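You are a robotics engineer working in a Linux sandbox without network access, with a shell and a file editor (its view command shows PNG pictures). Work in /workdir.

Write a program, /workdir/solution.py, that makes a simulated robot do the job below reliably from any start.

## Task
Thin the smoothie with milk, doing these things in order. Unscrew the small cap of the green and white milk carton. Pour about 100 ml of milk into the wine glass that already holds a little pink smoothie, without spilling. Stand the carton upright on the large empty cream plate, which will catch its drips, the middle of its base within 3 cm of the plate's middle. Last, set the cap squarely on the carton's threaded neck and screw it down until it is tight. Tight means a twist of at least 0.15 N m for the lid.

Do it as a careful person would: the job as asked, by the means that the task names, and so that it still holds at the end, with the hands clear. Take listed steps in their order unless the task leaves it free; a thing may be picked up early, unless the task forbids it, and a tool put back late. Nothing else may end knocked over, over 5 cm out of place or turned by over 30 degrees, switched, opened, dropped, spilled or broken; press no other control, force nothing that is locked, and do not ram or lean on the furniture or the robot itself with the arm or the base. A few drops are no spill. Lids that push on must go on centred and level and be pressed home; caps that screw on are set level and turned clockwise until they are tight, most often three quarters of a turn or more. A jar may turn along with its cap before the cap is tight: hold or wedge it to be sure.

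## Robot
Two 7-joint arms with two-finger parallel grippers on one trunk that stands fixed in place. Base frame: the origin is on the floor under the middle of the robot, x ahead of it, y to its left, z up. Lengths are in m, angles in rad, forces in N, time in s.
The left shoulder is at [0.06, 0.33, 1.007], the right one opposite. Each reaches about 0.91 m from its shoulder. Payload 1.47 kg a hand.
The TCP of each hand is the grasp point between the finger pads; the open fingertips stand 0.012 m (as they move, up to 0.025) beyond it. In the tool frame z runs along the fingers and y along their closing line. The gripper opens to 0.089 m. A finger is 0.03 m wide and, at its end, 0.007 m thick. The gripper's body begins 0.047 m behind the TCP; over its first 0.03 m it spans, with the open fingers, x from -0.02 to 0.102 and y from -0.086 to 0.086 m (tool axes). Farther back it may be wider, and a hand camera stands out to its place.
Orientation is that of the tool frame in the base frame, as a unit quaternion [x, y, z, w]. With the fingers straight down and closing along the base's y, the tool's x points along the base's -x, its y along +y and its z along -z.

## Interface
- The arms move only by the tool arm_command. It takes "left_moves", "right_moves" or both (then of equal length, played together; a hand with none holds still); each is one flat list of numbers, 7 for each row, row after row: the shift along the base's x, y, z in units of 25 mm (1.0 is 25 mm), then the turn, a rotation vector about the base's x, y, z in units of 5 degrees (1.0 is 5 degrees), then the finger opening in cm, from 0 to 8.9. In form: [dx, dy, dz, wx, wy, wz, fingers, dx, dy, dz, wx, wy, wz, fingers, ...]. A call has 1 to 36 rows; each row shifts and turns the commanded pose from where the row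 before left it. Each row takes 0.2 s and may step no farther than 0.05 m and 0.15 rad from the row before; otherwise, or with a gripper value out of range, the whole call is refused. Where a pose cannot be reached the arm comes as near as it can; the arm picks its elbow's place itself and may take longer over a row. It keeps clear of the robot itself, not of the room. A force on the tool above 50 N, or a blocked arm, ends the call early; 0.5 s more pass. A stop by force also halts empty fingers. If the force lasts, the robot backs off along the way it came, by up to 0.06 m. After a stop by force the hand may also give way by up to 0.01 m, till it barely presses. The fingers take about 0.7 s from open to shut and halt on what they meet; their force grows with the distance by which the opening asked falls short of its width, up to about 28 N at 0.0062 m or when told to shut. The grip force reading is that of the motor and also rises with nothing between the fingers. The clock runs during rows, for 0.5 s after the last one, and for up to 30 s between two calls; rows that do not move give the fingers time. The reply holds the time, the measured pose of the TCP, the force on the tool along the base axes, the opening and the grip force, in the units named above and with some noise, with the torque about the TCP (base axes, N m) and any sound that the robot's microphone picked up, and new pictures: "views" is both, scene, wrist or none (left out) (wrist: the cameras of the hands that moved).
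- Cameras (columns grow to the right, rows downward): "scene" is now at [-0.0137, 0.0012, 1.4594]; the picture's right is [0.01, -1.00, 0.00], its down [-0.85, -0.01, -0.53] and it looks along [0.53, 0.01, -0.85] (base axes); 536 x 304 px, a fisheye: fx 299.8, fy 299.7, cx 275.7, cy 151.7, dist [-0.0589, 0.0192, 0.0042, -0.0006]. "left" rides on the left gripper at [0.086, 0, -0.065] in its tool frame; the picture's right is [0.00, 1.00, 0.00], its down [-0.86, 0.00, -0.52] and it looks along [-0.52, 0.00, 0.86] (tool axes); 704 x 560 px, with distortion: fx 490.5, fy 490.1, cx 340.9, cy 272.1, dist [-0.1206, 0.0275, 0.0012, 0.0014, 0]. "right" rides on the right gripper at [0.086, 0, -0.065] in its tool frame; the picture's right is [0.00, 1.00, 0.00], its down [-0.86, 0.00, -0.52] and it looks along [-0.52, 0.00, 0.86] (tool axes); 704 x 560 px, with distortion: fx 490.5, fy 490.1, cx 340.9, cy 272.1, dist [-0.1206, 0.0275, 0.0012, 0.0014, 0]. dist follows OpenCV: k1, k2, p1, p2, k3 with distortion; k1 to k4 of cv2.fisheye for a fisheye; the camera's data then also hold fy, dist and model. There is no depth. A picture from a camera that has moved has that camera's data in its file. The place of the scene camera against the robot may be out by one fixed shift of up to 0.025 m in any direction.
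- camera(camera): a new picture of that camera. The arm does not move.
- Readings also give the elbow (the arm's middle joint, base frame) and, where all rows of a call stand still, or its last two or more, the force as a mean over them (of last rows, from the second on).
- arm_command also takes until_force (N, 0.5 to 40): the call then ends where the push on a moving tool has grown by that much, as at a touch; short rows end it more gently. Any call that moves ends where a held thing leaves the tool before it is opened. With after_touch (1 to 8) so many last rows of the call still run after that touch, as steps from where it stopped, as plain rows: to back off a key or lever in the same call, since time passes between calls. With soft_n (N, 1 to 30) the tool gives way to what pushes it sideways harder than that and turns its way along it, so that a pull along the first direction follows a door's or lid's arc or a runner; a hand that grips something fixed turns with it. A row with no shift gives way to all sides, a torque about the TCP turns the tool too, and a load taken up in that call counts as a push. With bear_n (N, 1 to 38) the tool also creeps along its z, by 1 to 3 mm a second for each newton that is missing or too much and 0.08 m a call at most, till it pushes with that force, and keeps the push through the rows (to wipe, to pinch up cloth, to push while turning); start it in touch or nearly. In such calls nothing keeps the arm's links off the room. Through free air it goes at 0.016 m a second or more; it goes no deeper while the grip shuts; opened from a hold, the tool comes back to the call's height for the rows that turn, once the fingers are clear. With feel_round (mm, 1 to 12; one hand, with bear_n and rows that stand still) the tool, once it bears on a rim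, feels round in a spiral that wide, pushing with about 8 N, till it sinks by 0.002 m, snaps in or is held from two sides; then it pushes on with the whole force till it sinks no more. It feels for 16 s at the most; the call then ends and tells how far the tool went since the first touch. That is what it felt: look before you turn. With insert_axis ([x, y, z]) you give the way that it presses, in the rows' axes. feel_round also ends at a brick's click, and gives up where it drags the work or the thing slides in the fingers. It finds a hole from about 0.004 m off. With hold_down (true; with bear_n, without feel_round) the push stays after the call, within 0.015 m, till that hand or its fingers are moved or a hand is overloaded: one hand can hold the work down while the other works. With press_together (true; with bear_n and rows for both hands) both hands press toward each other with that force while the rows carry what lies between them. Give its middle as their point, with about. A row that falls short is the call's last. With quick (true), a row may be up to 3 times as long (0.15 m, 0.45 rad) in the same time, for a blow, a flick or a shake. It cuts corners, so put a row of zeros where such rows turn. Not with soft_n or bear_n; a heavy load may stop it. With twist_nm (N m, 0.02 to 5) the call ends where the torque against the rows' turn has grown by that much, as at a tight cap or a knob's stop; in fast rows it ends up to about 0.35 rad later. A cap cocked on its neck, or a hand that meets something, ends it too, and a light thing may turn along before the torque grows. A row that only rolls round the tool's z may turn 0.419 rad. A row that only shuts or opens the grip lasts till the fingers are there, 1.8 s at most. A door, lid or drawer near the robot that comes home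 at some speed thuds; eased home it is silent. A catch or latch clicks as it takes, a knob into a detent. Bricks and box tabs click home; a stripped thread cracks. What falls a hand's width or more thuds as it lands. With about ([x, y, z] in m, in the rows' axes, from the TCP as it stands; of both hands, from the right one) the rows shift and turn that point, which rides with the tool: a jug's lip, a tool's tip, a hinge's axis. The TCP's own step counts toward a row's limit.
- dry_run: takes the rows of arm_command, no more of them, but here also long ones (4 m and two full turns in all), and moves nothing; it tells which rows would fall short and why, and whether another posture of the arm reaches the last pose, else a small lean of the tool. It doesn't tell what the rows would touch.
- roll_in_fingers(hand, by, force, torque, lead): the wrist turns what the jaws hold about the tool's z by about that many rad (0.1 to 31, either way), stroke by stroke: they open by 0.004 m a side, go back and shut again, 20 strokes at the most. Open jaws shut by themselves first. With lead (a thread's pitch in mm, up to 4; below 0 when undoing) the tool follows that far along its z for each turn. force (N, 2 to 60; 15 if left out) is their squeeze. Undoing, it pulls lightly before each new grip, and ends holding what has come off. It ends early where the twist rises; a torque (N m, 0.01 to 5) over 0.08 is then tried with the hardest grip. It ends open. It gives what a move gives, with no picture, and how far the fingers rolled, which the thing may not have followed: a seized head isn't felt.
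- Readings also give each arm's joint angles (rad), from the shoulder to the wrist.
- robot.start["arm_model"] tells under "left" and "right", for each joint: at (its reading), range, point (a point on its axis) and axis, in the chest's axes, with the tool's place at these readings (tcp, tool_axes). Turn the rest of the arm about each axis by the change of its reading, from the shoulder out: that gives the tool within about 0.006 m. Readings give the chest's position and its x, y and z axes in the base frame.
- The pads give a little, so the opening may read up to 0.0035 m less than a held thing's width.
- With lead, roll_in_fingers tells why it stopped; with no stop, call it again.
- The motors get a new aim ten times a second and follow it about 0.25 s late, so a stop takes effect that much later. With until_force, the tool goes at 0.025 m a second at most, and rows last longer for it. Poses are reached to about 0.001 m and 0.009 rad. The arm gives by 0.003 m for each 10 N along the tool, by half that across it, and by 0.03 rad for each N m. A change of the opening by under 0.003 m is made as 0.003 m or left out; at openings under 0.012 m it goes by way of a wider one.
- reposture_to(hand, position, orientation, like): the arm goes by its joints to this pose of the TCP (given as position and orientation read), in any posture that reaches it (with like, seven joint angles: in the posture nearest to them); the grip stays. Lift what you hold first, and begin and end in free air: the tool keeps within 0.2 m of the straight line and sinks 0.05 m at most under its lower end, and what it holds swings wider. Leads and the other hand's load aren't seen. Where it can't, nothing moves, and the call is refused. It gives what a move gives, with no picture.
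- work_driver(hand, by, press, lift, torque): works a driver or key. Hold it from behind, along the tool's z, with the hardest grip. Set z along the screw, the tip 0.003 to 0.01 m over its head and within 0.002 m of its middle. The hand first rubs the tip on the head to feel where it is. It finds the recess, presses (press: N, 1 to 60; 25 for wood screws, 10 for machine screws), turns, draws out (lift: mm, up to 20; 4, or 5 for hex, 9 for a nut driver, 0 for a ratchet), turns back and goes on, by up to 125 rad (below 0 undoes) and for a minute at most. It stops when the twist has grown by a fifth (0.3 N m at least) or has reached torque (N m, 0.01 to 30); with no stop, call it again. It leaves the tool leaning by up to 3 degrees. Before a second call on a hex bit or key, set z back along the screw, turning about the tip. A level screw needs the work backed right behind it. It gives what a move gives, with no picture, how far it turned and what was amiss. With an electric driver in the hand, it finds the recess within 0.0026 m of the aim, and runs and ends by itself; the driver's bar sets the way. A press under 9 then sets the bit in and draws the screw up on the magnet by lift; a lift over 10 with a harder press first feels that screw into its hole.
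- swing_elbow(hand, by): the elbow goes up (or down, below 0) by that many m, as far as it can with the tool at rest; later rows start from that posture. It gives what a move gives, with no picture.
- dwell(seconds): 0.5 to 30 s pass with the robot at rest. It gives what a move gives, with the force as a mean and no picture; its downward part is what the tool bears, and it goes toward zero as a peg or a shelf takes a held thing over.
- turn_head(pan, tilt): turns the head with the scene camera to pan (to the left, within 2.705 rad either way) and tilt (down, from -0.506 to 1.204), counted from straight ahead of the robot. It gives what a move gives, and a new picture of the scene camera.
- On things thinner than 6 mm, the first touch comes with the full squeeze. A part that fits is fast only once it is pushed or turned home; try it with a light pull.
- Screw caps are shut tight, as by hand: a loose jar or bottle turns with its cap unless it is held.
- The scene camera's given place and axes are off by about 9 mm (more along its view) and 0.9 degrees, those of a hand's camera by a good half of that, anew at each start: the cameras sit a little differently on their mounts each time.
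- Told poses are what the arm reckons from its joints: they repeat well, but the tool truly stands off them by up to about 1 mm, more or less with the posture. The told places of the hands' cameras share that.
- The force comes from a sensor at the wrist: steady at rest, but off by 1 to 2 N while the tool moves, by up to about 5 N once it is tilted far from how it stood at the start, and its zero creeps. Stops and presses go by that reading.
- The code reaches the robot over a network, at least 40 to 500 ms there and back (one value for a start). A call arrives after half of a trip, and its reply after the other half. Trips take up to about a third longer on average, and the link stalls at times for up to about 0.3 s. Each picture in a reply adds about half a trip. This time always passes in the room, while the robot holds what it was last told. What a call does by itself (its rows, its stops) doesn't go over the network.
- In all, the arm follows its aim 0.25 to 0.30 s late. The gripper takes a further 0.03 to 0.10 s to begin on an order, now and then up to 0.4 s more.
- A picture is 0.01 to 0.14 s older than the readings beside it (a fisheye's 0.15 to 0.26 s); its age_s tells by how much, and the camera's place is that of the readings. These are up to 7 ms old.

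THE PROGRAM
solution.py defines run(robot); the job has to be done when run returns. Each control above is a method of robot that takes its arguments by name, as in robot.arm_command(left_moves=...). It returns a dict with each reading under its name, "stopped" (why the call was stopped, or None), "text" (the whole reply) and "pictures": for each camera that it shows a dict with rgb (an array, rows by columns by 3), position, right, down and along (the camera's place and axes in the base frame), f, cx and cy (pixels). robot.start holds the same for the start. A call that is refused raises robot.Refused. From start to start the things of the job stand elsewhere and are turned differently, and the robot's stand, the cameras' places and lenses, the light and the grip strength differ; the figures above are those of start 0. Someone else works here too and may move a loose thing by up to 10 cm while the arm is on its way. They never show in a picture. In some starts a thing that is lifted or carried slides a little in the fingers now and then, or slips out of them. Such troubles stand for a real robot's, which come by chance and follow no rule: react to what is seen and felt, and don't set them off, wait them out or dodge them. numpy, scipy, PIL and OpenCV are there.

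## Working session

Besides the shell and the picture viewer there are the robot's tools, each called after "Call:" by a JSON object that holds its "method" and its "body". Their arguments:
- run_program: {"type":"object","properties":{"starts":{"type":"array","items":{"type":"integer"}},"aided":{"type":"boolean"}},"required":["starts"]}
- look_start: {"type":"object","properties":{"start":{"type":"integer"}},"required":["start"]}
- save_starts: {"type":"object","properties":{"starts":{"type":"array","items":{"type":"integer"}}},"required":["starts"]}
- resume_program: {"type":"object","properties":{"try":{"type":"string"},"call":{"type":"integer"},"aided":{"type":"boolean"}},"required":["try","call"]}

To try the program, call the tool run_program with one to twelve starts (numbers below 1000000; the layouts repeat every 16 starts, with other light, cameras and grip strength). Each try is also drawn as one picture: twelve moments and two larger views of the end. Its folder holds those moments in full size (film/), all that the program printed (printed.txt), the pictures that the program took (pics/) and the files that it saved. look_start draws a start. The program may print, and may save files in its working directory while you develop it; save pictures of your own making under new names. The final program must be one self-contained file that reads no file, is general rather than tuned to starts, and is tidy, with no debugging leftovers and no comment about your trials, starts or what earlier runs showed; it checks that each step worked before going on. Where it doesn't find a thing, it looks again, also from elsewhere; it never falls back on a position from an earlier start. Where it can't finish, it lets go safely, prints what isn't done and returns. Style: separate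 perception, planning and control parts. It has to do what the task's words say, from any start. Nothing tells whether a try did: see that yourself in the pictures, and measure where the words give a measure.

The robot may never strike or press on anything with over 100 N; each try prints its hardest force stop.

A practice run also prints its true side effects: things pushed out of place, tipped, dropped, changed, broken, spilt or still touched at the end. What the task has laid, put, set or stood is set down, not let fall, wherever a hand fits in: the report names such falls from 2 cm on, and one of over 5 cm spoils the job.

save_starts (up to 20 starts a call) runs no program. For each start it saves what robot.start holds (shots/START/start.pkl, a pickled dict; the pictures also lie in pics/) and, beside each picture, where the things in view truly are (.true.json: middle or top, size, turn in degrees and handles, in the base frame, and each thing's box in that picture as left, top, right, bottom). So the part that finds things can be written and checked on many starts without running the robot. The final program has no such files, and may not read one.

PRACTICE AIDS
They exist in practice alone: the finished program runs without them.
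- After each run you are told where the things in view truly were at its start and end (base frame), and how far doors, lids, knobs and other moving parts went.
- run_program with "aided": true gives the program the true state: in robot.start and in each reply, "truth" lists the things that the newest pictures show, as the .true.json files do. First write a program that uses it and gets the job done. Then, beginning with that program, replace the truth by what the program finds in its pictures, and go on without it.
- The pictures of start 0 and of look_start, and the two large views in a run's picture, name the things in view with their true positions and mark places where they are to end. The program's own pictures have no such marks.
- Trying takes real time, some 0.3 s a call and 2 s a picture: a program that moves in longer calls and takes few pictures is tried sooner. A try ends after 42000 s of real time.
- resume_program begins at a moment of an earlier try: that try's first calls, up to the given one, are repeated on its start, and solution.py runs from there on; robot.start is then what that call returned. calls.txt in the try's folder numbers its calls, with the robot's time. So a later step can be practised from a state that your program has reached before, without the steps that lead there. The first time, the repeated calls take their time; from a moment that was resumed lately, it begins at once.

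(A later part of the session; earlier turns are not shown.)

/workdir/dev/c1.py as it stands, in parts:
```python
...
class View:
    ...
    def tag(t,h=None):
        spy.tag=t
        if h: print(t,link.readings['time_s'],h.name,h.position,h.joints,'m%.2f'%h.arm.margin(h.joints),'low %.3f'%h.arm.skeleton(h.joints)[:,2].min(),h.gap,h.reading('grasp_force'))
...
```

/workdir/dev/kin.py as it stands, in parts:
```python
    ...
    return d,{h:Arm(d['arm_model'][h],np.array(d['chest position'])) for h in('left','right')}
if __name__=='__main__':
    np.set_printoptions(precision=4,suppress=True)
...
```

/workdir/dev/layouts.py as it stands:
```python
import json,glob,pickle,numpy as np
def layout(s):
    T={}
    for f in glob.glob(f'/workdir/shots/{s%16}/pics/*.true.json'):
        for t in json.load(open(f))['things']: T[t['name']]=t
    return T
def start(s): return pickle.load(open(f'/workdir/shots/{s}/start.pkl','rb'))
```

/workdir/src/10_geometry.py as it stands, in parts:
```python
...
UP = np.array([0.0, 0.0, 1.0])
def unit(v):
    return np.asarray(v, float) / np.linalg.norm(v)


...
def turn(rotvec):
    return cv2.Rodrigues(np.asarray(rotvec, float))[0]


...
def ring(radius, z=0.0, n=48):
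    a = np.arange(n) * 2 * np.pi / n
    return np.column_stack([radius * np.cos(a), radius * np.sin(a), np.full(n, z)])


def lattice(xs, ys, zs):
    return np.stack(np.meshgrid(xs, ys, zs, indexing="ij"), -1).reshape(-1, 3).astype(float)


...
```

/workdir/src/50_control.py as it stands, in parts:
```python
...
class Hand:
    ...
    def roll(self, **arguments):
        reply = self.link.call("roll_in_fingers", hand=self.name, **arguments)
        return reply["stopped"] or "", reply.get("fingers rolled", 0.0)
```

```bash
cd /workdir; cut -c1-200 runs/006_start0/printed.txt | head -45
```

```text
survey 2.5 left [0.38 0.19 1.25] [ 0.864 -0.38  -0.265  1.592 -0.182  1.801 -2.581] m0.47 low 1.007 0.0887 0.1
survey 2.5 right [ 0.38 -0.19  1.25] [ 0.923 -0.389 -0.304  1.595 -0.199  1.799 -2.566] m0.49 low 1.007 0.0887 0.0
want [ 0.445  0.58  -0.085  0.794  0.048  1.768 -1.31 ] True
high 7.0 right [ 0.613 -0.094  1.12 ] [ 0.447  0.585 -0.087  0.787  0.047  1.773 -1.307] m0.84 low 1.007 0.0887 0.1
hover 8.6 right [ 0.659 -0.075  1.03 ] [ 0.438  0.731 -0.073  0.813  0.047  1.599 -1.309] m0.87 low 1.007 0.0887 0.1
around 11.4 right [ 0.659 -0.075  0.932] [ 0.438  0.675 -0.059  1.187  0.045  1.279 -1.314] m1.24 low 1.003 0.0887 0.0
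weight [-0.05 -0.07 -4.06]
lifted 17.1 right [ 0.659 -0.075  0.967] [ 0.433  0.674 -0.056  1.089  0.04   1.377 -1.312] m1.14 low 1.007 0.0587 17.1
carried 20.9 right [ 0.46  -0.109  0.968] [ 0.377 -0.044  0.126  2.087  0.007  1.094 -2.484] m0.57 low 1.007 0.0587 16.9
touch True [ 0.46  -0.11   0.933]
released 28.7 right [ 0.461 -0.11   1.15 ] [ 0.37  -0.035  0.129  1.553  0.005  1.621 -2.484] m0.57 low 1.007 0.0883 0.1
want [-0.64   0.989  2.282  2.746 -2.009  2.308  1.984] True
side high 34.5 right [ 0.361 -0.094  1.12 ] [-0.653  0.976  2.292  2.742 -1.991  2.293  1.99 ] m0.42 low 1.007 0.0883 0.0
pre 37.3 right [ 0.361 -0.094  0.849] [ 0.11   0.963  1.126  2.695 -2.084  2.367  2.834] m0.22 low 0.849 0.0883 0.1
cal0 42.1 left [ 0.462 -0.11   1.056] [ 0.866  0.447 -0.052  1.19   0.023  1.51  -2.281] m0.77 low 1.007 0.0887 0.1
cal1 47.0 left [ 0.462 -0.11   1.036] [ 1.038  0.447 -0.29   1.267  0.122  1.447 -0.602] m1.32 low 1.007 0.0887 0.0
cal2 51.8 left [ 0.461 -0.109  1.036] [ 1.251  0.489 -0.604  1.269  0.272  1.464  1.066] m1.32 low 1.007 0.0887 0.1
cal3 58.1 left [ 0.462 -0.109  1.036] [ 1.051  0.136 -0.307  1.815  0.367  0.862 -0.798] m1.34 low 1.007 0.0887 0.1
around2 62.5 left [ 0.462 -0.111  1.036] [ 1.056  0.447 -0.316  1.271  0.136  1.44  -0.604] m1.32 low 1.007 0.0887 0.1
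held 66.0 right [ 0.454 -0.109  0.85 ] [-0.07   0.813  1.011  2.63  -2.318  2.094  2.709] m0.35 low 0.849 0.0587 17.2
held 66.0 left [ 0.462 -0.111  1.036] [ 1.056  0.447 -0.316  1.271  0.136  1.44  -0.604] m1.32 low 1.007 0.0887 0.1
atcap 72.1 left [ 0.463 -0.109  0.982] [ 1.059  0.44  -0.3    1.436  0.133  1.281 -0.606] m1.49 low 1.007 0.0448 0.2
capgrip 74.0 left [ 0.463 -0.11   0.982] [ 1.059  0.44  -0.298  1.435  0.133  1.283 -0.606] m1.49 low 1.007 0.0272 27.3
('it has come off its thread and is still held', -6.824)
unscrewed 105.1 left [ 0.462 -0.11   0.99 ] [ 1.272  0.49  -0.597  1.401  0.279  1.337  2.983] m0.07 low 1.007 0.0272 28.2
capoff 107.0 left [ 0.462 -0.11   1.02 ] [ 1.255  0.489 -0.597  1.316  0.272  1.421  2.991] m0.06 low 1.007 0.0272 28.2
{'name': 'lid', 'centre': [0.462, -0.111, 0.999], 'size': [0.027, 0.027, 0.011], 'yaw': -157.0, 'tilt': 1, 'foot_top_z': [0.994, 1.005]}
capup 108.5 left [ 0.461 -0.11   1.099] [ 1.166  0.545 -0.579  0.986  0.293  1.686  3.007] m0.05 low 1.007 0.0272 27.8
REFUSED reposture_to it found no way there; nothing moved
want [ 0.079  0.632  0.106  0.956  0.35   1.212 -2.053] False
glass0 108.5 left [ 0.461 -0.11   1.099] [ 1.166  0.545 -0.579  0.986  0.293  1.686  3.007] m0.05 low 1.007 0.0272 27.8
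want [ 0.502  0.64  -0.518  1.19   0.526  1.044  2.556] True
glass1 110.7 left [0.762 0.181 1.022] [ 0.506  0.642 -0.52   1.187  0.524  1.044  2.555] m0.50 low 1.007 0.0268 28.0
weight [ 0.07  0.12 -0.26]
lifted2 114.0 right [ 0.454 -0.109  0.879] [-0.155  0.716  1.126  2.665 -2.262  2.033  2.672] m0.38 low 0.879 0.0587 16.7
tilted 118.5 right [ 0.454 -0.109  0.98 ] [-0.698  0.328  1.749  2.683 -1.997  1.693  1.506] m0.48 low 0.979 0.0587 16.6
over 124.5 right [0.828 0.013 1.002] [ 0.145  1.14   0.873  1.119 -2.541  1.208  0.794] m0.51 low 1.002 0.0587 17.1
V -59.712201735894624 90
pour0 128.0 left [0.763 0.181 1.022] [ 0.504  0.641 -0.52   1.187  0.524  1.045  2.553] m0.50 low 1.007 0.0268 27.9
before [np.float64(-4.34), np.float64(-4.47), np.float64(-4.56)]
90.7 136.9 -0.05 -0.04
91.4 140.0 0.05 0.03
92.1 143.0 0.12 0.15
92.8 146.1 -0.19 -0.16
93.5 149.1 0.18 0.24
```

```bash
cd /workdir; ls -l --time-style=full-iso runs/006_start0 runs/006_start0/pics | awk '{print $7,$9}' | sed -n '1,12p;$p'; cat > dev/lg.py <<'E'
import pickle,sys,cv2,numpy as np
def load(run):
    L=pickle.load(open(f'/workdir/runs/{run}/log.pkl','rb'))
    return L
def img(p): return cv2.imdecode(p['rgb'],1)
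def pics(L,tag,cam=None):
    out=[]
    for e in L:
        if e['tag'].startswith(tag):
            for c,p in e['reply']['pics'].items():
                if cam in(None,c) and e['call']=='camera': q=dict(p); q['rgb']=img(p); q['tag']=e['tag']; q['cam']=c; q['reply']=e['reply']; out.append(q)
    return out
def sheet(ims,out,cols=3,sc=0.75,labels=None):
    ims=[cv2.resize(i,None,fx=sc,fy=sc,interpolation=cv2.INTER_AREA if sc<1 else cv2.INTER_CUBIC) for i in ims]
    h=max(i.shape[0] for i in ims); w=max(i.shape[1] for i in ims)
    W=np.zeros((h*((len(ims)+cols-1)//cols),w*cols,3),np.uint8)
    for k,i in enumerate(ims):
        i=np.ascontiguousarray(i)
        if labels: cv2.putText(i,labels[k],(3,14),0,0.45,(255,255,0),1)
        W[(k//cols)*h:(k//cols)*h+i.shape[0],(k%cols)*w:(k%cols)*w+i.shape[1]]=i
    cv2.imwrite(out,W[...,::-1])
if __name__=='__main__':
    L=load(sys.argv[1]); P=[p for t in sys.argv[4:] for p in pics(L,t)]
    sheet([p['rgb'] for p in P],'/workdir/v/a.png',int(sys.argv[2]),float(sys.argv[3]),[p['tag'] for p in P])
E
cd dev; python3 -c "
from lg import *
from scipy.spatial.transform import Rotation as R
L=load('006_start0')
for i,e in enumerate(L):
    r=e['reply']; c=[t for t in r.get('truth',[]) if 'carton' in t['name']]
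    if 'right_position' in r and c and (36<i<48 or 52<i<68 or i>118):
        print(i,e['call'],e['tag'],r['time_s'],r['right_position'],r['right_ft_force'],r['right_finger_gap'],(R.from_quat(r['right_orientation']).inv().apply(np.array(c[0]['centre'])-r['right_position'])*1000).round(),c[0]['tilt'],r.get('sound',''))
"; python3 lg.py 006_start0 4 0.55 held lifted2 pour0 'pour 93.5' 'pour 95.6' 'pour 97' poured2
```

```text
 
 
00:00:00.000000000 calls.txt
23:08:28.185835196 film
00:00:00.000000000 film.png
23:07:55.829833649 log.pkl
23:07:53.463043583 pics
23:07:55.833833649 printed.txt
22:46:22.876516802 solution.py
 
 
 
00:00:00.000000000 144_left.png
37 dwell around2 64.2 [0.4539, -0.1082, 0.85] [3.6, -3.4, -1.2] 0.0883 [11.  0.  8.] 0 
38 arm_command around2 66.0 [0.4537, -0.1086, 0.8501] [4.1, -3.3, -1.0] 0.0587 [12. -0.  8.] 0 
41 arm_command held 67.5 [0.4537, -0.1086, 0.8501] [4.2, -3.3, -0.9] 0.0587 [12. -0.  8.] 0 
42 arm_command held 69.7 [0.4536, -0.1086, 0.8501] [3.9, -3.8, -0.7] 0.0587 [12. -0.  9.] 0 
43 arm_command held 70.5 [0.4537, -0.1085, 0.8503] [3.1, -4.6, 0.7] 0.0587 [12.  0.  9.] 0 
44 arm_command held 71.3 [0.4539, -0.1085, 0.8503] [3.3, -3.5, -1.2] 0.0587 [12.  0.  8.] 0 
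45 arm_command held 72.1 [0.4539, -0.1085, 0.8503] [3.9, -3.2, -1.1] 0.0587 [12.  0.  8.] 0 
47 arm_command atcap 74.0 [0.454, -0.1085, 0.8502] [3.7, -3.8, -0.9] 0.0587 [12.  0.  8.] 0 
55 reposture_to glass0 110.7 [0.4537, -0.1081, 0.8502] [2.9, -4.3, -0.8] 0.0587 [12.  0.  9.] 0 
57 arm_command glass1 112.4 [0.4534, -0.1088, 0.8795] [3.7, -3.5, -1.0] 0.0587 [-17.   0.  11.] 0 
58 dwell glass1 114.0 [0.4536, -0.1088, 0.8795] [3.6, -3.5, -0.9] 0.0587 [-18.   0.  12.] 0 
60 arm_command lifted2 115.5 [0.4537, -0.1092, 0.9802] [3.6, -3.5, -4.8] 0.0587 [-17.  -0.  11.] 0 
61 arm_command lifted2 118.5 [0.4538, -0.1087, 0.9802] [3.4, -3.8, -5.0] 0.0587 [-18.  -0.  12.] 60 
62 arm_command tilted 124.5 [0.8278, 0.0131, 1.0021] [3.4, -3.4, -4.6] 0.0587 [-23.   0.  11.] 66 
63 arm_command over 128.0 [0.8261, 0.0072, 0.9973] [3.7, -3.8, -4.6] 0.0587 [-22.  -0.  11.] 87 
65 arm_command pour0 129.1 [0.8264, 0.0076, 0.9947] [3.6, -3.5, -4.4] 0.0587 [-23.   0.  11.] 88 
66 dwell pour0 130.2 [0.8265, 0.0075, 0.9948] [3.6, -3.5, -4.3] 0.0587 [-23.  -0.  11.] 88 
67 arm_command pour0 131.0 [0.8265, 0.0086, 0.9967] [3.8, -3.6, -4.5] 0.0587 [-23.  -0.  11.] 89 
119 arm_command poured2 182.9 [0.4601, -0.1096, 0.9299] [3.7, -3.7, -3.1] 0.0587 [-23.  -1.  11.] 1 
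121 arm_command plate 187.8 [0.5018, 0.1987, 0.8905] [3.0, -5.3, 5.7] 0.0587 [-22.   0.   9.] 3 
123 arm_command overplate 189.4 [0.5033, 0.2001, 0.8791] [2.4, -8.4, 17.9] 0.0593 [-10.  -0.   7.] 2 
```

View /workdir/v/a.png

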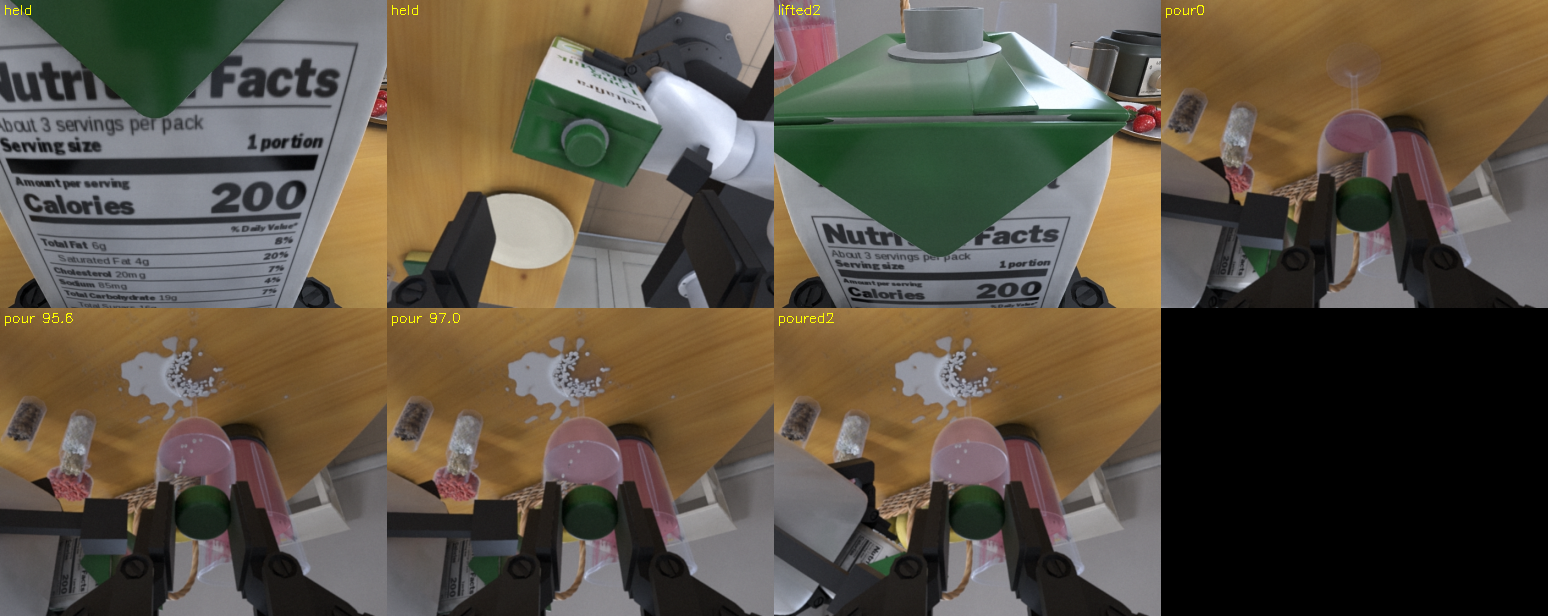

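```bash
cd /workdir/dev; python3 -c "
from lg import *
from scipy.spatial.transform import Rotation as R
L=load('006_start0'); last=None
for i,e in enumerate(L):
    r=e['reply']; c=[t for t in r.get('truth',[]) if t['name']=='lid']
    if 'left_position' in r and c and i>44:
        o=(R.from_quat(r['left_orientation']).inv().apply(np.array(c[0]['centre'])-r['left_position'])*1000).round()
        if last is None or np.abs(o-last).max()>1.5: print(i,e['call'],e['tag'],r['time_s'],o,r['left_finger_gap'],c[0]['tilt']); last=o
print(L[2]['reply'].keys()); print([k for k in L[3]['reply'].keys()])
for p in pics(L,'cal')+pics(L,'survey')+pics(L,'glass')+pics(L,'hover'):
    r=p['reply']; h=p['cam']
    if h+'_position' in r:
        Q=R.from_quat(r[h+'_orientation']); print(h,Q.inv().apply(p['position']-r[h+'_position']).round(4),Q.inv().apply(p['along']).round(4),p['f'],p['cx'],p['dist'],p['age_s'])
for s in (1,2,3): 
    p=pickle.load(open(f'../shots/{s}/start.pkl','rb'))['pictures']['left']; print(p['f'],p['fy'],p['cx'],p['cy'],p['dist'])
"; python3 lg.py 006_start0 4 0.55 survey hover around cal capgrip capoff lifted
```

```text
45 arm_command held 72.1 [ 0.  1. 21.] 0.0448 0
49 roll_in_fingers capgrip 105.1 [-0. -1. 21.] 0.0272 1
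55 reposture_to glass0 110.7 [-1. -1. 19.] 0.0268 22
dict_keys(['stopped', 'time_s', 'left_position', 'left_orientation', 'left_ft_force', 'left_ft_torque', 'left_finger_gap', 'left_grasp_force', 'left_joint angles', 'left_elbow', 'right_position', 'right_orientation', 'right_ft_force', 'right_ft_torque', 'right_finger_gap', 'right_grasp_force', 'right_joint angles', 'right_elbow', "right joints allow a turn about the tool's z of", 'chest position', 'chest axes', 'head pan, tilt', 'truth', 'pics'])
['stopped', 'taken', 'truth', 'pics']
490.5 490.1 340.9 272.1 [-0.1206  0.0275  0.0012  0.0014  0.    ]
490.5 490.1 340.9 272.1 [-0.1206  0.0275  0.0012  0.0014  0.    ]
490.5 490.1 340.9 272.1 [-0.1206  0.0275  0.0012  0.0014  0.    ]
```

View /workdir/v/a.png

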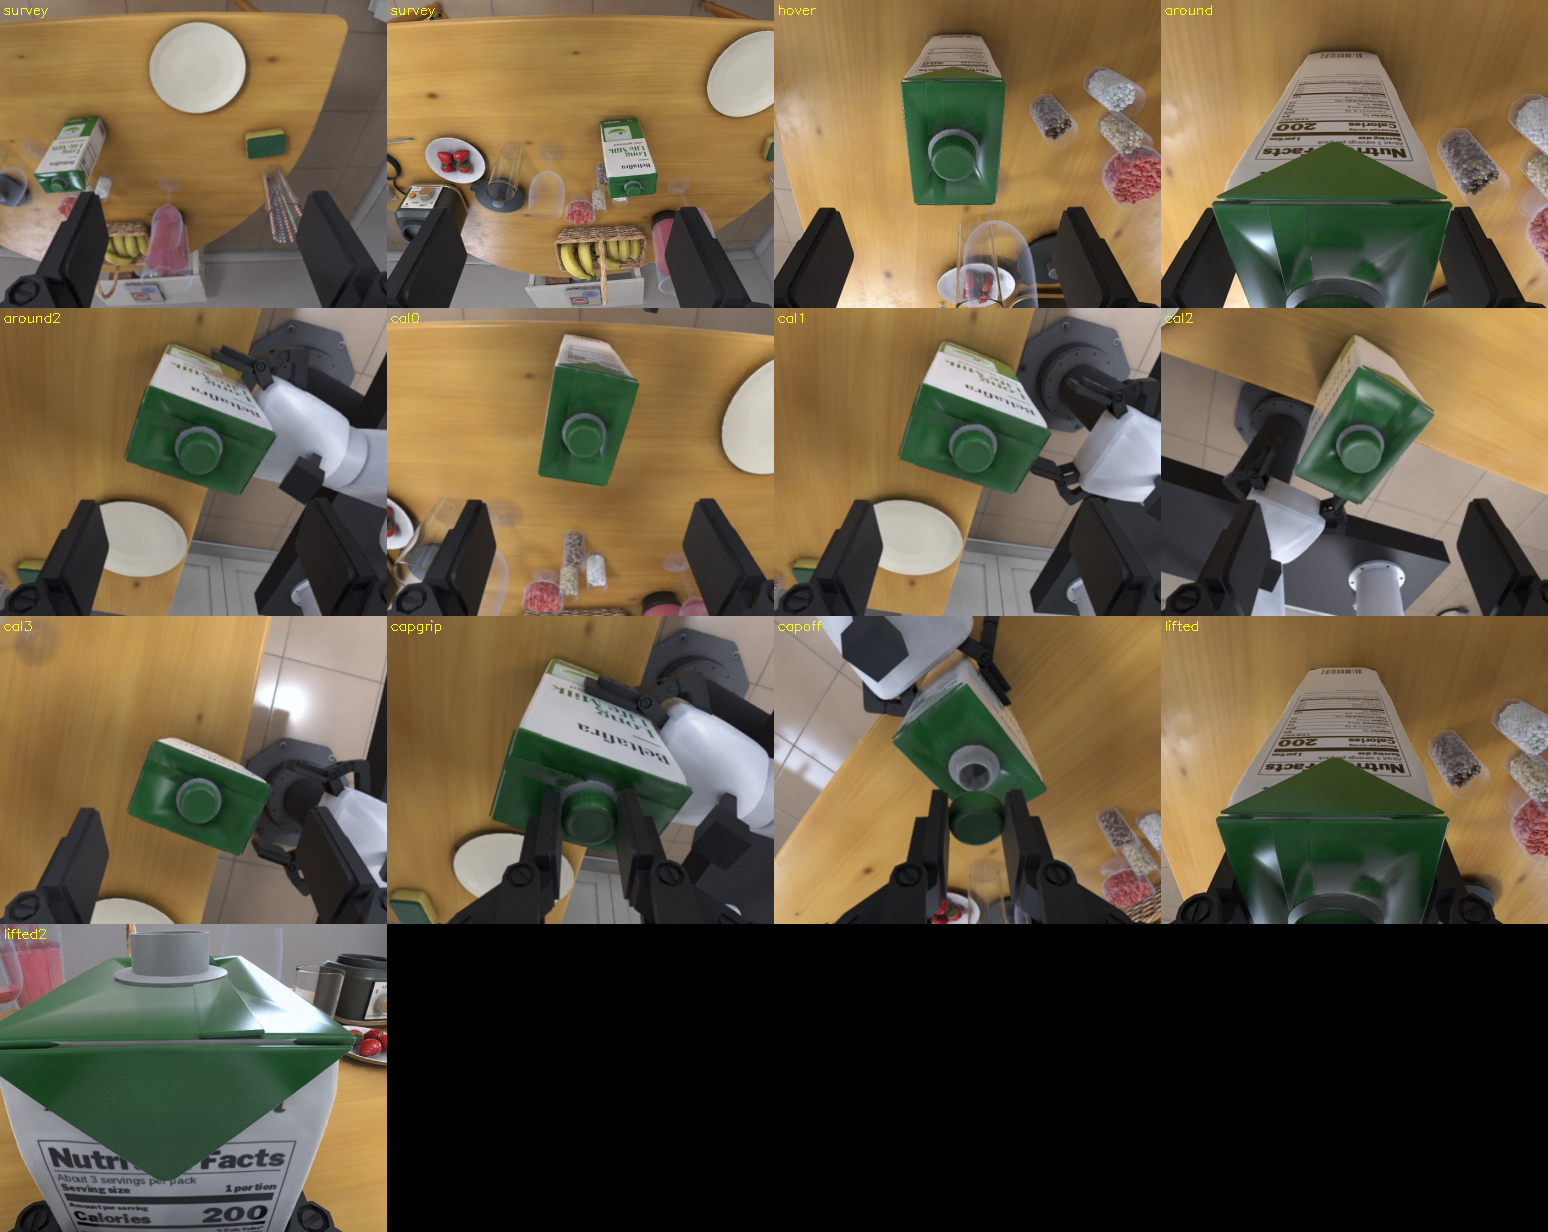

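```bash
cd /workdir/dev; python3 -c "
from lg import *
L=load('006_start0'); P=pics(L,'glass1')+pics(L,'pour')
print([p['tag'] for p in P])
P=[P[i] for i in (0,2,3,4,5,6,7,-2)]
sheet([np.clip(p['rgb'][150:350,260:460]*1.4,0,255).astype(np.uint8) for p in P],'../v/a.png',4,2,[p['tag'] for p in P])
"
```

```text
['glass1', 'pour0', 'pour 91.4', 'pour 92.8', 'pour 94.2', 'pour 94.9', 'pour 95.6', 'pour 96.3', 'pour 97.0', 'poured', 'poured2']
```

View /workdir/v/a.png

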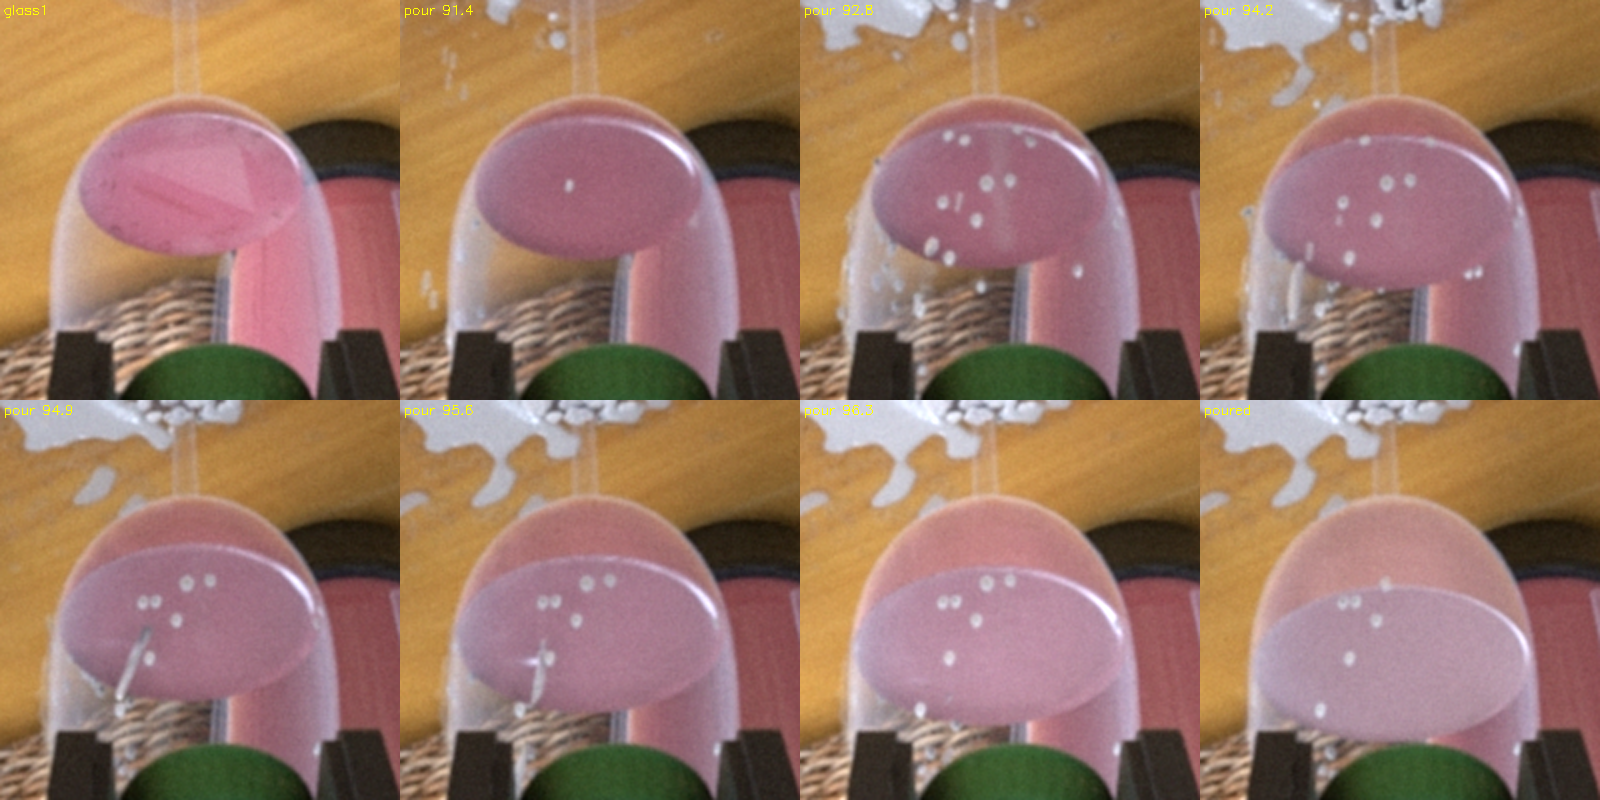

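Call:
{"method": "save_starts", "body": {"starts": [16,17,18,19,20,21,22,23,24,25,26,27,28,29,30,31]}}

```text
shots/16: start.pkl, pics/000_scene.true.json, pics/000_right.true.json, pics/000_left.true.json
shots/17: start.pkl, pics/000_scene.true.json, pics/000_right.true.json, pics/000_left.true.json
shots/18: start.pkl, pics/000_scene.true.json, pics/000_right.true.json, pics/000_left.true.json
shots/19: start.pkl, pics/000_scene.true.json, pics/000_right.true.json, pics/000_left.true.json
shots/20: start.pkl, pics/000_scene.true.json, pics/000_right.true.json, pics/000_left.true.json
shots/21: start.pkl, pics/000_scene.true.json, pics/000_right.true.json, pics/000_left.true.json
shots/22: start.pkl, pics/000_scene.true.json, pics/000_right.true.json, pics/000_left.true.json
shots/23: start.pkl, pics/000_scene.true.json, pics/000_right.true.json, pics/000_left.true.json
shots/24: start.pkl, pics/000_scene.true.json, pics/000_right.true.json, pics/000_left.true.json
shots/25: start.pkl, pics/000_scene.true.json, pics/000_right.true.json, pics/000_left.true.json
shots/26: start.pkl, pics/000_scene.true.json, pics/000_right.true.json, pics/000_left.true.json
shots/27: start.pkl, pics/000_scene.true.json, pics/000_right.true.json, pics/000_left.true.json
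shots/28: start.pkl, pics/000_scene.true.json, pics/000_right.true.json, pics/000_left.true.json
shots/29: start.pkl, pics/000_scene.true.json, pics/000_right.true.json, pics/000_left.true.json
shots/30: start.pkl, pics/000_scene.true.json, pics/000_right.true.json, pics/000_left.true.json
shots/31: start.pkl, pics/000_scene.true.json, pics/000_right.true.json, pics/000_left.true.json
```

```bash
cd /workdir/dev; cat > col.py <<'E'
from layouts import *
import cv2
np.set_printoptions(precision=2,suppress=True,linewidth=200)
def proj(p,X):
    C=np.array([p['right'],p['down'],p['along']]); x=(np.atleast_2d(X)-p['position'])@C.T
    return cv2.projectPoints(x,np.zeros(3),np.zeros(3),np.array([[p['f'],0,p['cx']],[0,p['fy'],p['cy']],[0,0,1]]),p['dist'])[0][:,0]
S={}
same=0
for s in range(32):
    d=start(s); T={}
    for f in glob.glob(f'/workdir/shots/{s}/pics/*.true.json'):
        for t in json.load(open(f))['things']: T[t['name']]=t
    if s>=16: same+= T['side plate']['centre']==layout(s)['side plate']['centre'] and T['lid']['centre']==layout(s)['lid']['centre']
    for h in('left','right'):
        p=d['pictures'][h]; im=cv2.GaussianBlur(p['rgb'].astype(np.float32),(0,0),1.5)
        c=T['lid']['centre']; y=np.radians(T['lid']['yaw']); g=T['wine glass']['centre']
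        tab=np.median(im[130:330].reshape(-1,3),0); lt=np.log(tab[1:]/tab[:2]); S.setdefault('table',[]).append([*lt,tab.mean(),*lt,1])
        for n,X in dict(plate=T['side plate']['centre'],top=[c[0]+.03*np.cos(y),c[1]+.03*np.sin(y),0.95],pool=[g[0],g[1],0.872]).items():
            u,v=proj(p,np.array(X))[0].round().astype(int)
            if 5<u<699 and 5<v<555 and im[v,u].max()>60:
                k=im[v,u]; l=np.log(k[1:]/k[:2]); S.setdefault(n,[]).append([*l,k.mean(),*(l-lt),k.mean()/tab.mean()])
print('same layouts',same)
for n,v in S.items(): print(n,len(v)); print(np.percentile(v,[0,5,25,50,75,95,100],axis=0).T)
E
python3 col.py
```

```text
Traceback (most recent call last):
  File "/workdir/dev/col.py", line 13, in <module>
    if s>=16: same+= T['side plate']['centre']==layout(s)['side plate']['centre'] and T['lid']['centre']==layout(s)['lid']['centre']
                                                                                      ~^^^^^^^
KeyError: 'lid'
```

```bash
cd /workdir/dev; sed -i "s/'lid'/'long life milk carton'/g" col.py; python3 col.py; python3 -c "
from layouts import *
for s in (16,17,18,19):
    T={}
    for f in glob.glob(f'/workdir/shots/{s}/pics/*.true.json'):
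        for t in json.load(open(f))['things']: T[t['name']]=t
    print(s,[(t['centre'][:2],t['yaw']) for t in T.values()],start(s)['left_position'])
"
```

```text
same layouts 16
table 64
[[ -0.39  -0.33  -0.3   -0.28  -0.25  -0.22  -0.17]
 [ -0.75  -0.7   -0.67  -0.64  -0.6   -0.54  -0.51]
 [ 92.79 103.99 109.94 120.9  126.7  137.37 160.39]
 [ -0.39  -0.33  -0.3   -0.28  -0.25  -0.22  -0.17]
 [ -0.75  -0.7   -0.67  -0.64  -0.6   -0.54  -0.51]
 [  1.     1.     1.     1.     1.     1.     1.  ]]
plate 59
[[ -0.14  -0.09  -0.06  -0.05  -0.02   0.02   0.07]
 [ -0.18  -0.17  -0.14  -0.11  -0.09  -0.05  -0.05]
 [149.36 159.77 173.07 178.68 191.53 218.68 235.13]
 [  0.19   0.2    0.22   0.24   0.25   0.26   0.27]
 [  0.41   0.46   0.51   0.52   0.54   0.55   0.57]
 [  1.3    1.38   1.46   1.54   1.61   1.68   1.71]]
pool 51
[[ -0.59  -0.57  -0.53  -0.47  -0.43  -0.33  -0.21]
 [ -0.4    0.05   0.08   0.12   0.15   0.17   0.18]
 [ 75.88  88.11  98.97 106.58 115.97 128.98 143.11]
 [ -0.27  -0.27  -0.24  -0.19  -0.15  -0.11   0.05]
 [  0.24   0.69   0.72   0.75   0.78   0.8    0.81]
 [  0.67   0.76   0.86   0.91   0.97   1.02   1.07]]
top 49
[[  0.22   0.31   0.55   0.69   0.75   0.87   0.97]
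 [ -0.76  -0.74  -0.63  -0.56  -0.5   -0.02   0.03]
 [ 41.77  47.85  55.01  61.28  71.05 119.14 159.01]
 [  0.43   0.56   0.85   0.97   1.02   1.11   1.18]
 [ -0.12  -0.07  -0.     0.05   0.12   0.61   0.72]
 [  0.38   0.4    0.45   0.49   0.57   0.97   1.25]]
16 [([0.659, -0.075], 97.0), ([0.861, 0.124], 54.0), ([0.51, 0.201], -115.0)] [0.2986, 0.1173, 1.2945]
17 [([0.518, -0.283], 137.0), ([0.813, 0.037], 27.0), ([0.459, 0.347], 8.0), ([0.518, -0.283], 137.0)] [0.3145, 0.0599, 1.2371]
18 [([0.409, -0.088], -164.0), ([0.78, 0.011], -101.0), ([0.387, 0.136], -100.0), ([0.409, -0.088], -164.0)] [0.3049, 0.098, 1.2567]
19 [([0.48, -0.292], 31.0), ([0.584, -0.141], -75.0), ([0.424, 0.205], -77.0), ([0.48, -0.292], 31.0)] [0.392, 0.0054, 1.1704]
```

```bash
cd /workdir/src; cat > 20_view.py <<'E'
# ---------------------------------------------------------------------------
# Perception: pictures and outlines
# ---------------------------------------------------------------------------


class Camera:
    """What has been learnt about a hand's camera: its colour cast and its seat on the mount."""

    def __init__(self):
        self.gains = None
        self.mount_error = np.zeros(6)      # shift and turn, in the camera's own axes

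    def balance(self, rgb):
        """Sets the colour gains so that the wooden table top has its usual colour."""
        pixels = rgb[::4, ::4].reshape(-1, 3).astype(float) + 1
        wood = (pixels[:, 0] > 1.1 * pixels[:, 1]) & (pixels[:, 1] > 1.45 * pixels[:, 2])
        self.gains = WOOD / np.median(pixels[wood], axis=0) if wood.mean() > 0.1 else None


class View:
    """A picture from a hand's camera, and the way between its pixels and the base frame."""

    def __init__(self, picture, camera, tool_position, tool_axes, gap):
        if camera.gains is None:
            camera.balance(picture["rgb"])
        gains = np.ones(3) if camera.gains is None else camera.gains
        self.rgb = cv2.GaussianBlur((picture["rgb"] * gains).astype(np.float32), (0, 0), 0.8)
        self.camera, self.tool_position, self.tool_axes, self.gap = camera, tool_position, tool_axes, gap
        self.told_origin = np.array(picture["position"], float)
        self.told_frame = Rotation.from_matrix(
            np.column_stack([picture["right"], picture["down"], picture["along"]])).as_matrix()
        self.focal = np.array([picture["f"], picture.get("fy", picture["f"])])
        self.centre = np.array([picture["cx"], picture["cy"]])
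        self.dist = np.array(picture.get("dist", np.zeros(5)), float)
        self.size = np.array(self.rgb.shape[1::-1])
        self.images = {}

    def pose(self, mount_error=None):
        error = self.camera.mount_error if mount_error is None else mount_error
        return self.told_origin + self.told_frame @ error[:3], self.told_frame @ turn(error[3:])

    @property
    def origin(self):
        return self.pose()[0]

    def project(self, points, mount_error=None):
        origin, frame = self.pose(mount_error)
        p = (np.atleast_2d(points) - origin) @ frame
        x, y = np.clip(p[:, :2] / np.maximum(p[:, 2:], 1e-4), -3, 3).T
        k1, k2, p1, p2, k3 = self.dist
        r2 = x * x + y * y
        radial = 1 + r2 * (k1 + r2 * (k2 + r2 * k3))
        bent = np.column_stack([x * radial + 2 * p1 * x * y + p2 * (r2 + 2 * x * x),
                                y * radial + p1 * (r2 + 2 * y * y) + 2 * p2 * x * y])
        return bent * self.focal + self.centre

    def on_plane(self, pixels, point, normal=UP):
        """Where the rays of these pixels meet a plane."""
        flat = ((np.atleast_2d(pixels) - self.centre) / self.focal).reshape(-1, 1, 2)
        flat = cv2.undistortPoints(flat, np.eye(3), self.dist)[:, 0]
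        origin, frame = self.pose()
        rays = np.column_stack([flat, np.ones(len(flat))]) @ frame.T
        return origin + rays * ((point - origin) @ normal / (rays @ normal))[:, None]

    def image(self, name):
        """A colour measure or a mask of the whole picture."""
        if name not in self.images:
            made = self.unhidden() if name == "unhidden" else COLOURS[name](*cv2.split(self.rgb + 6))
            self.images[name] = made.astype(np.float32)
        return self.images[name]

    def unhidden(self):
        """The pixels that the hand's own fingers leave free."""
        free = np.ones(self.rgb.shape[:2], np.uint8)
        inner, tip = self.gap / 2, finger_reach(self.gap)
        for side in (-1, 1):
            finger = np.vstack([
                lattice([-0.016, 0.016], [inner - 0.001, inner + 0.009], [tip + 0.002, -0.035]),
                lattice([-0.016, 0.016], [inner + 0.022], [tip - 0.026, -0.035]),
                lattice([0.016], [inner + 0.045], [-0.03])]) * [1, side, 1]
            pixels = self.project(self.tool_position + finger @ self.tool_axes.T)
            cv2.fillConvexPoly(free, cv2.convexHull(pixels.astype(np.int32)), 0)
        dark = cv2.dilate((self.rgb.max(axis=2) < 60).astype(np.uint8), np.ones((7, 7)))
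        beside = cv2.erode(free, np.ones((61, 61))) == 0
        return (free > 0) & ~(beside & (dark > 0) & (self.image("green") == 0))

    def sample(self, name, pixels):
        """The named image at these pixels; 0 outside the picture."""
        values = ndimage.map_coordinates(self.image(name), pixels.reshape(-1, 2).T[::-1], order=1)
        return values.reshape(pixels.shape[:-1])

    def shows(self, name, points):
        """For each point, whether it has the named colour, and whether it is in sight at all."""
        pixels = self.project(points)
        seen = self.sample("unhidden", pixels) > 0.9
        return self.sample(name, pixels) * seen, seen

    def share(self, name, points):
        """The share of the points in sight that have the named colour."""
        has, seen = self.shows(name, points)
        return has.sum() / max(seen.sum(), 1)


COLOURS = {
    # masks
    "green": lambda r, g, b: (g > 1.2 * r) & (g > 1.08 * b),
    "wood": lambda r, g, b: (r > 1.15 * g) & (r < 1.6 * g) & (g > 1.55 * b),
    "cream": lambda r, g, b: (r < 1.17 * g) & (g < 1.08 * r) & (g < 1.3 * b) & (b < g) & (g > 120),
    "white": lambda r, g, b: (r < 1.25 * g) & (g < 1.15 * r) & (g < 1.35 * b) & (g > 70),
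    "pink": lambda r, g, b: (r > 1.25 * g) & (r < 2.1 * g) & (b > 1.02 * g),
    # measures that drop at the outline of a thing
    "greenness": lambda r, g, b: g - r,
    "paleness": lambda r, g, b: b,
    "pinkness": lambda r, g, b: 2 * (b - g),
}


class Outline:
    """A closed flat curve on a thing, inside which a colour measure is higher than outside.

    With side, only that part counts whose outward direction has a cosine within these
    bounds to the way toward the camera: the rest lies behind the thing itself.
    """

    def __init__(self, points, measure, side=(-1.0, 1.0), least_step=4.0):
        self.points, self.measure, self.side, self.least_step = points, measure, side, least_step

    def match(self, view, width, mount_error=None):
        """Looks for the edge across the curve, width pixels to either side.

        Gives the indices of the points that found one, the edge's pixels, the curve's
        outward normals in the picture, and the number of points that were in sight.
        """
        pixels = view.project(self.points, mount_error)
        along = np.roll(pixels, -1, 0) - np.roll(pixels, 1, 0)
        normals = along[:, ::-1] * [1, -1] / (np.linalg.norm(along, axis=1)[:, None] + 1e-9)
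        normals *= np.sign(np.sum(normals * (pixels - pixels.mean(0))))
        offsets = np.arange(-width - 2, width + 3, dtype=float)
        lines = pixels[:, None] + offsets[:, None] * normals[:, None]
        profile = view.sample(self.measure, lines)
        free = view.sample("unhidden", lines) > 0.99
        drop = (profile[:, :-2] - profile[:, 2:]) * (free[:, :-2] & free[:, 2:])
        nearness = np.exp(-0.5 * (offsets[2:-2] / (0.8 * width)) ** 2)
        best = np.argmax(drop[:, 1:-1] * nearness, axis=1) + 1
        before, peak, after = (drop[np.arange(len(best)), best + k] for k in (-1, 0, 1))
        shift = offsets[best + 1] + 0.5 * (before - after) / np.minimum(before - 2 * peak + after, -1e-6)
        in_sight = free[:, width + 2] & self.on_side(view.origin)
        found = np.flatnonzero(in_sight & (peak > self.least_step) & (peak >= np.maximum(before, after)))
        return found, pixels[found] + shift[found, None] * normals[found], normals[found], in_sight.sum()

    def on_side(self, eye):
        middle = self.points.mean(0)
        outward = self.points - middle
        axis = unit(np.cross(outward[0], outward[len(outward) // 4]))
        toward = eye - middle
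        cosine = outward @ unit(toward - axis * (toward @ axis)) / np.linalg.norm(outward, axis=1)
        return (cosine >= self.side[0] - 1e-6) & (cosine <= self.side[1] + 1e-6)


def fit_outlines(views, model, guess, spread, widths, calibrate=False, tolerance=1.5):
    """Adjusts the numbers of model(numbers) -> outlines till these lie on edges in the views.

    spread tells how far each number may be from its guess. With calibrate, the seat of the
    views' camera is adjusted too. Gives the numbers, the share of each outline that lies on
    an edge, and the camera's seat.
    """
    n = len(guess)
    if calibrate:
        guess, spread = np.r_[guess, np.zeros(6)], np.r_[spread, MOUNT_SPREAD]
    guess, spread = np.array(guess, float), np.array(spread, float)
    x = guess.copy()
    if calibrate:
        x[n:] = views[0].camera.mount_error

    def seat(x):
        return x[n:] if calibrate else None

    def misses(x, matches):
        outlines = model(x[:n])
        return [np.sum((view.project(outlines[k].points[found], seat(x)) - edges) * normals, axis=1)
                for view, k, found, edges, normals, _ in matches]

    for width in widths:
        matches = [(view, k, *outline.match(view, width, seat(x)))
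                   for view in views for k, outline in enumerate(model(x[:n]))]
        soft = max(0.7, width / 5)

        def cost(x):
            miss = np.concatenate(misses(x, matches)) / soft
            return np.r_[0.5 * np.sign(miss) * np.sqrt(np.log1p(miss ** 2)), (x - guess) / spread]

        x = least_squares(cost, x, x_scale=spread, max_nfev=15).x
    hits, in_sight = np.zeros((2, len(model(x[:n]))))
    for (_, k, *_, count), miss in zip(matches, misses(x, matches)):
        hits[k] += np.sum(np.abs(miss) < tolerance)
        in_sight[k] += count
    return x[:n], hits / np.maximum(in_sight, 12), x[n:]
E
cat > 05_const.py <<'E'

# Sizes are in metres, angles in radians, forces in newtons.
ROW_TIME = 0.2
OPEN = 0.089
WOOD = np.array([168.0, 127.0, 67.0])
MOUNT_SPREAD = np.array([0.004] * 3 + [0.008] * 3)

E
cat >> 10_geometry.py <<'E'


def finger_reach(gap):
    """How far the fingertips stand beyond the TCP at this opening."""
    return np.sqrt(0.055 ** 2 - (gap / 2 - 0.009) ** 2) - 0.030
E
cd ../dev; cat > pl.py <<'E'
import glob as _g
for _f in sorted(_g.glob('/workdir/src/[0-4]*.py')): exec(compile(open(_f).read(),_f,'exec'))
from lg import load,img,sheet
from layouts import *
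np.set_printoptions(precision=4,suppress=True,linewidth=200)
def views(run,cams=None):
    L=load(run); cams=cams or {'left':Camera(),'right':Camera()}; out=[]; st={}; T={}
    for e in L:
        r=e['reply']; st.update(r)
        for t in r.get('truth') or []:
            if t['name']!='wine glass' or 'wine glass' not in T or t['yaw']!=-90.0: T[t['name']]=t
        if e['call']=='start': continue
        for c,p in r['pics'].items():
            if c=='scene': continue
            q=dict(p); q['rgb']=img(p)
            v=View(q,cams[c],np.array(st[c+'_position']),Rotation.from_quat(st[c+'_orientation']).as_matrix(),st[c+'_finger_gap'])
            v.tag=e['tag']; v.cam=c; v.T=dict(T); v.st=dict(st); v.raw=q['rgb']; out.append(v)
    return out
def sel(V,tag,cam=None): return [v for v in V if v.tag.startswith(tag) and cam in(None,v.cam)]
def shot(s):
    d=start(s); out=[]
    for c in('left','right'):
        v=View(d['pictures'][c],Camera(),np.array(d[c+'_position']),Rotation.from_quat(d[c+'_orientation']).as_matrix(),d[c+'_finger_gap']); v.raw=d['pictures'][c]['rgb']; out.append(v)
    return out
def draw(v,outlines,crop=None,z=2,err=None):
    im=np.clip(v.rgb*(0.6+0.4*v.image('unhidden')[...,None]),0,255).astype(np.uint8)
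    allp=np.vstack([v.project(o.points,err) for o in outlines]); c=allp.mean(0).round().astype(int)
    x0,y0=(0,0) if crop is None else np.clip(c-crop//2,0,v.size-crop)
    if crop: im=im[y0:y0+crop,x0:x0+crop]
    im=cv2.resize(im,None,fx=z,fy=z,interpolation=cv2.INTER_CUBIC)
    for o in outlines:
        for p in v.project(o.points,err)[o.on_side(v.origin)]:
            cv2.circle(im,tuple(int(k) for k in ((p-[x0,y0]+0.5)*z-0.5).round()),1,(255,0,0),-1)
    return im
E
cat > t1.py <<'E'
from pl import *
V=views('006_start0')
for v in V[:22]:
    w=v.image('wood')>0
    print(v.tag,v.cam,np.median(v.rgb[w],0).round() if w.any() else None,(v.tool_axes.T@(v.told_origin-v.tool_position)),v.tool_axes.T@v.told_frame[:,2])
cal=sel(V,'cal'); c=np.array(cal[0].T['lid']['centre']); yaw=np.radians(cal[0].T['lid']['yaw']); print(c,yaw)
def rect(a,b,z,n=14):
    t=np.linspace(-0.85,0.85,n); o=np.ones(n)
    return np.column_stack([np.r_[a*o,-a*t,-a*o,a*t],np.r_[b*t,b*o,-b*t,-b*o],np.full(4*n,z)])
def model(x):
    R=turn([0,0,x[3]]); P=lambda p:x[:3]+p@R.T
    return [Outline(P(rect(x[4],x[5],x[6])+[x[11],x[12],0]),'greenness'),Outline(P(ring(x[7],0)),'paleness',(-0.3,1)),Outline(P(ring(x[8],x[9])),'greenness',(0.2,1))]
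g=[c[0],c[1],0.953,yaw,0.045,0.030,-0.003,0.017,0.0135,0.002,0,0,0]
x,q,e=fit_outlines(cal,model,g,[.01,.01,.01,.1]+[.003]*9,(20,12,8,5,3,3),True); print(x,q,e)
sheet([draw(v,model(x),300,2,e) for v in cal],'../v/a.png',2,1)
E
python3 t1.py
```

```text
survey left [167. 126.  66.] [ 0.0864 -0.0008 -0.0638] [-0.5172  0.0004  0.8559]
survey right [168. 126.  66.] [ 0.0865  0.0008 -0.0648] [-0.5155  0.0004  0.8569]
hover right [165. 125.  68.] [ 0.0868 -0.0005 -0.0646] [-0.5156  0.0005  0.8568]
around right [143. 103.  54.] [ 0.0869 -0.0003 -0.0644] [-0.5156 -0.0003  0.8568]
lifted right [146. 109.  60.] [ 0.0873 -0.0005 -0.0646] [-0.5157  0.0002  0.8568]
carried right [172. 127.  67.] [ 0.0868  0.0008 -0.0643] [-0.5154  0.0003  0.857 ]
pre right [144. 107.  58.] [ 0.086  -0.0006 -0.0656] [-0.5175 -0.0004  0.8557]
cal0 left [177. 134.  72.] [ 0.0861 -0.0004 -0.0639] [-0.5171  0.0003  0.8559]
cal1 left [156. 117.  62.] [ 0.0873 -0.0002 -0.0641] [-0.5172  0.0008  0.8558]
cal2 left [191. 149.  85.] [ 0.0866  0.0007 -0.0642] [-0.5174  0.0002  0.8557]
cal3 left [159. 119.  64.] [ 0.0868  0.     -0.0636] [-0.5192 -0.0002  0.8546]
around2 left [140. 106.  56.] [ 0.0871  0.0001 -0.0639] [-0.5185 -0.0001  0.8551]
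held right [183. 140.  73.] [ 0.086  -0.0005 -0.0655] [-0.5147 -0.0018  0.8574]
held left [153. 116.  62.] [ 0.0872  0.0001 -0.0639] [-0.5185 -0.0001  0.8551]
atcap left [141. 107.  56.] [ 0.0873  0.0001 -0.0638] [-0.5177  0.0006  0.8556]
capgrip left [136. 103.  54.] [ 0.0871  0.0002 -0.0639] [-0.5171 -0.0009  0.8559]
capoff left [155. 116.  62.] [ 0.0857 -0.0004 -0.064 ] [-0.516   0.0009  0.8566]
capup left [171. 130.  71.] [ 0.0859 -0.0002 -0.0641] [-0.5156  0.0006  0.8568]
glass0 left [164. 124.  67.] [ 0.0858 -0.0002 -0.0638] [-0.5156  0.0006  0.8568]
glass1 left [158. 116.  61.] [ 0.0862 -0.0002 -0.0639] [-0.5176  0.0027  0.8556]
lifted2 right [195. 147.  78.] [ 0.0857 -0.0006 -0.0658] [-0.5154 -0.0011  0.857 ]
pour0 left [132.  95.  50.] [ 0.0862 -0.0008 -0.0637] [-0.5171  0.001   0.8559]
[ 0.462 -0.11   0.961] 2.9670597283903604
[ 0.4621 -0.1104  0.9561  2.986   0.0444  0.0281 -0.0018  0.0156  0.013   0.0029  0.      0.0001 -0.0002] [0.8527 0.8783 0.8795] [-0.0054  0.0055 -0.0063 -0.0068 -0.0092 -0.0018]
```

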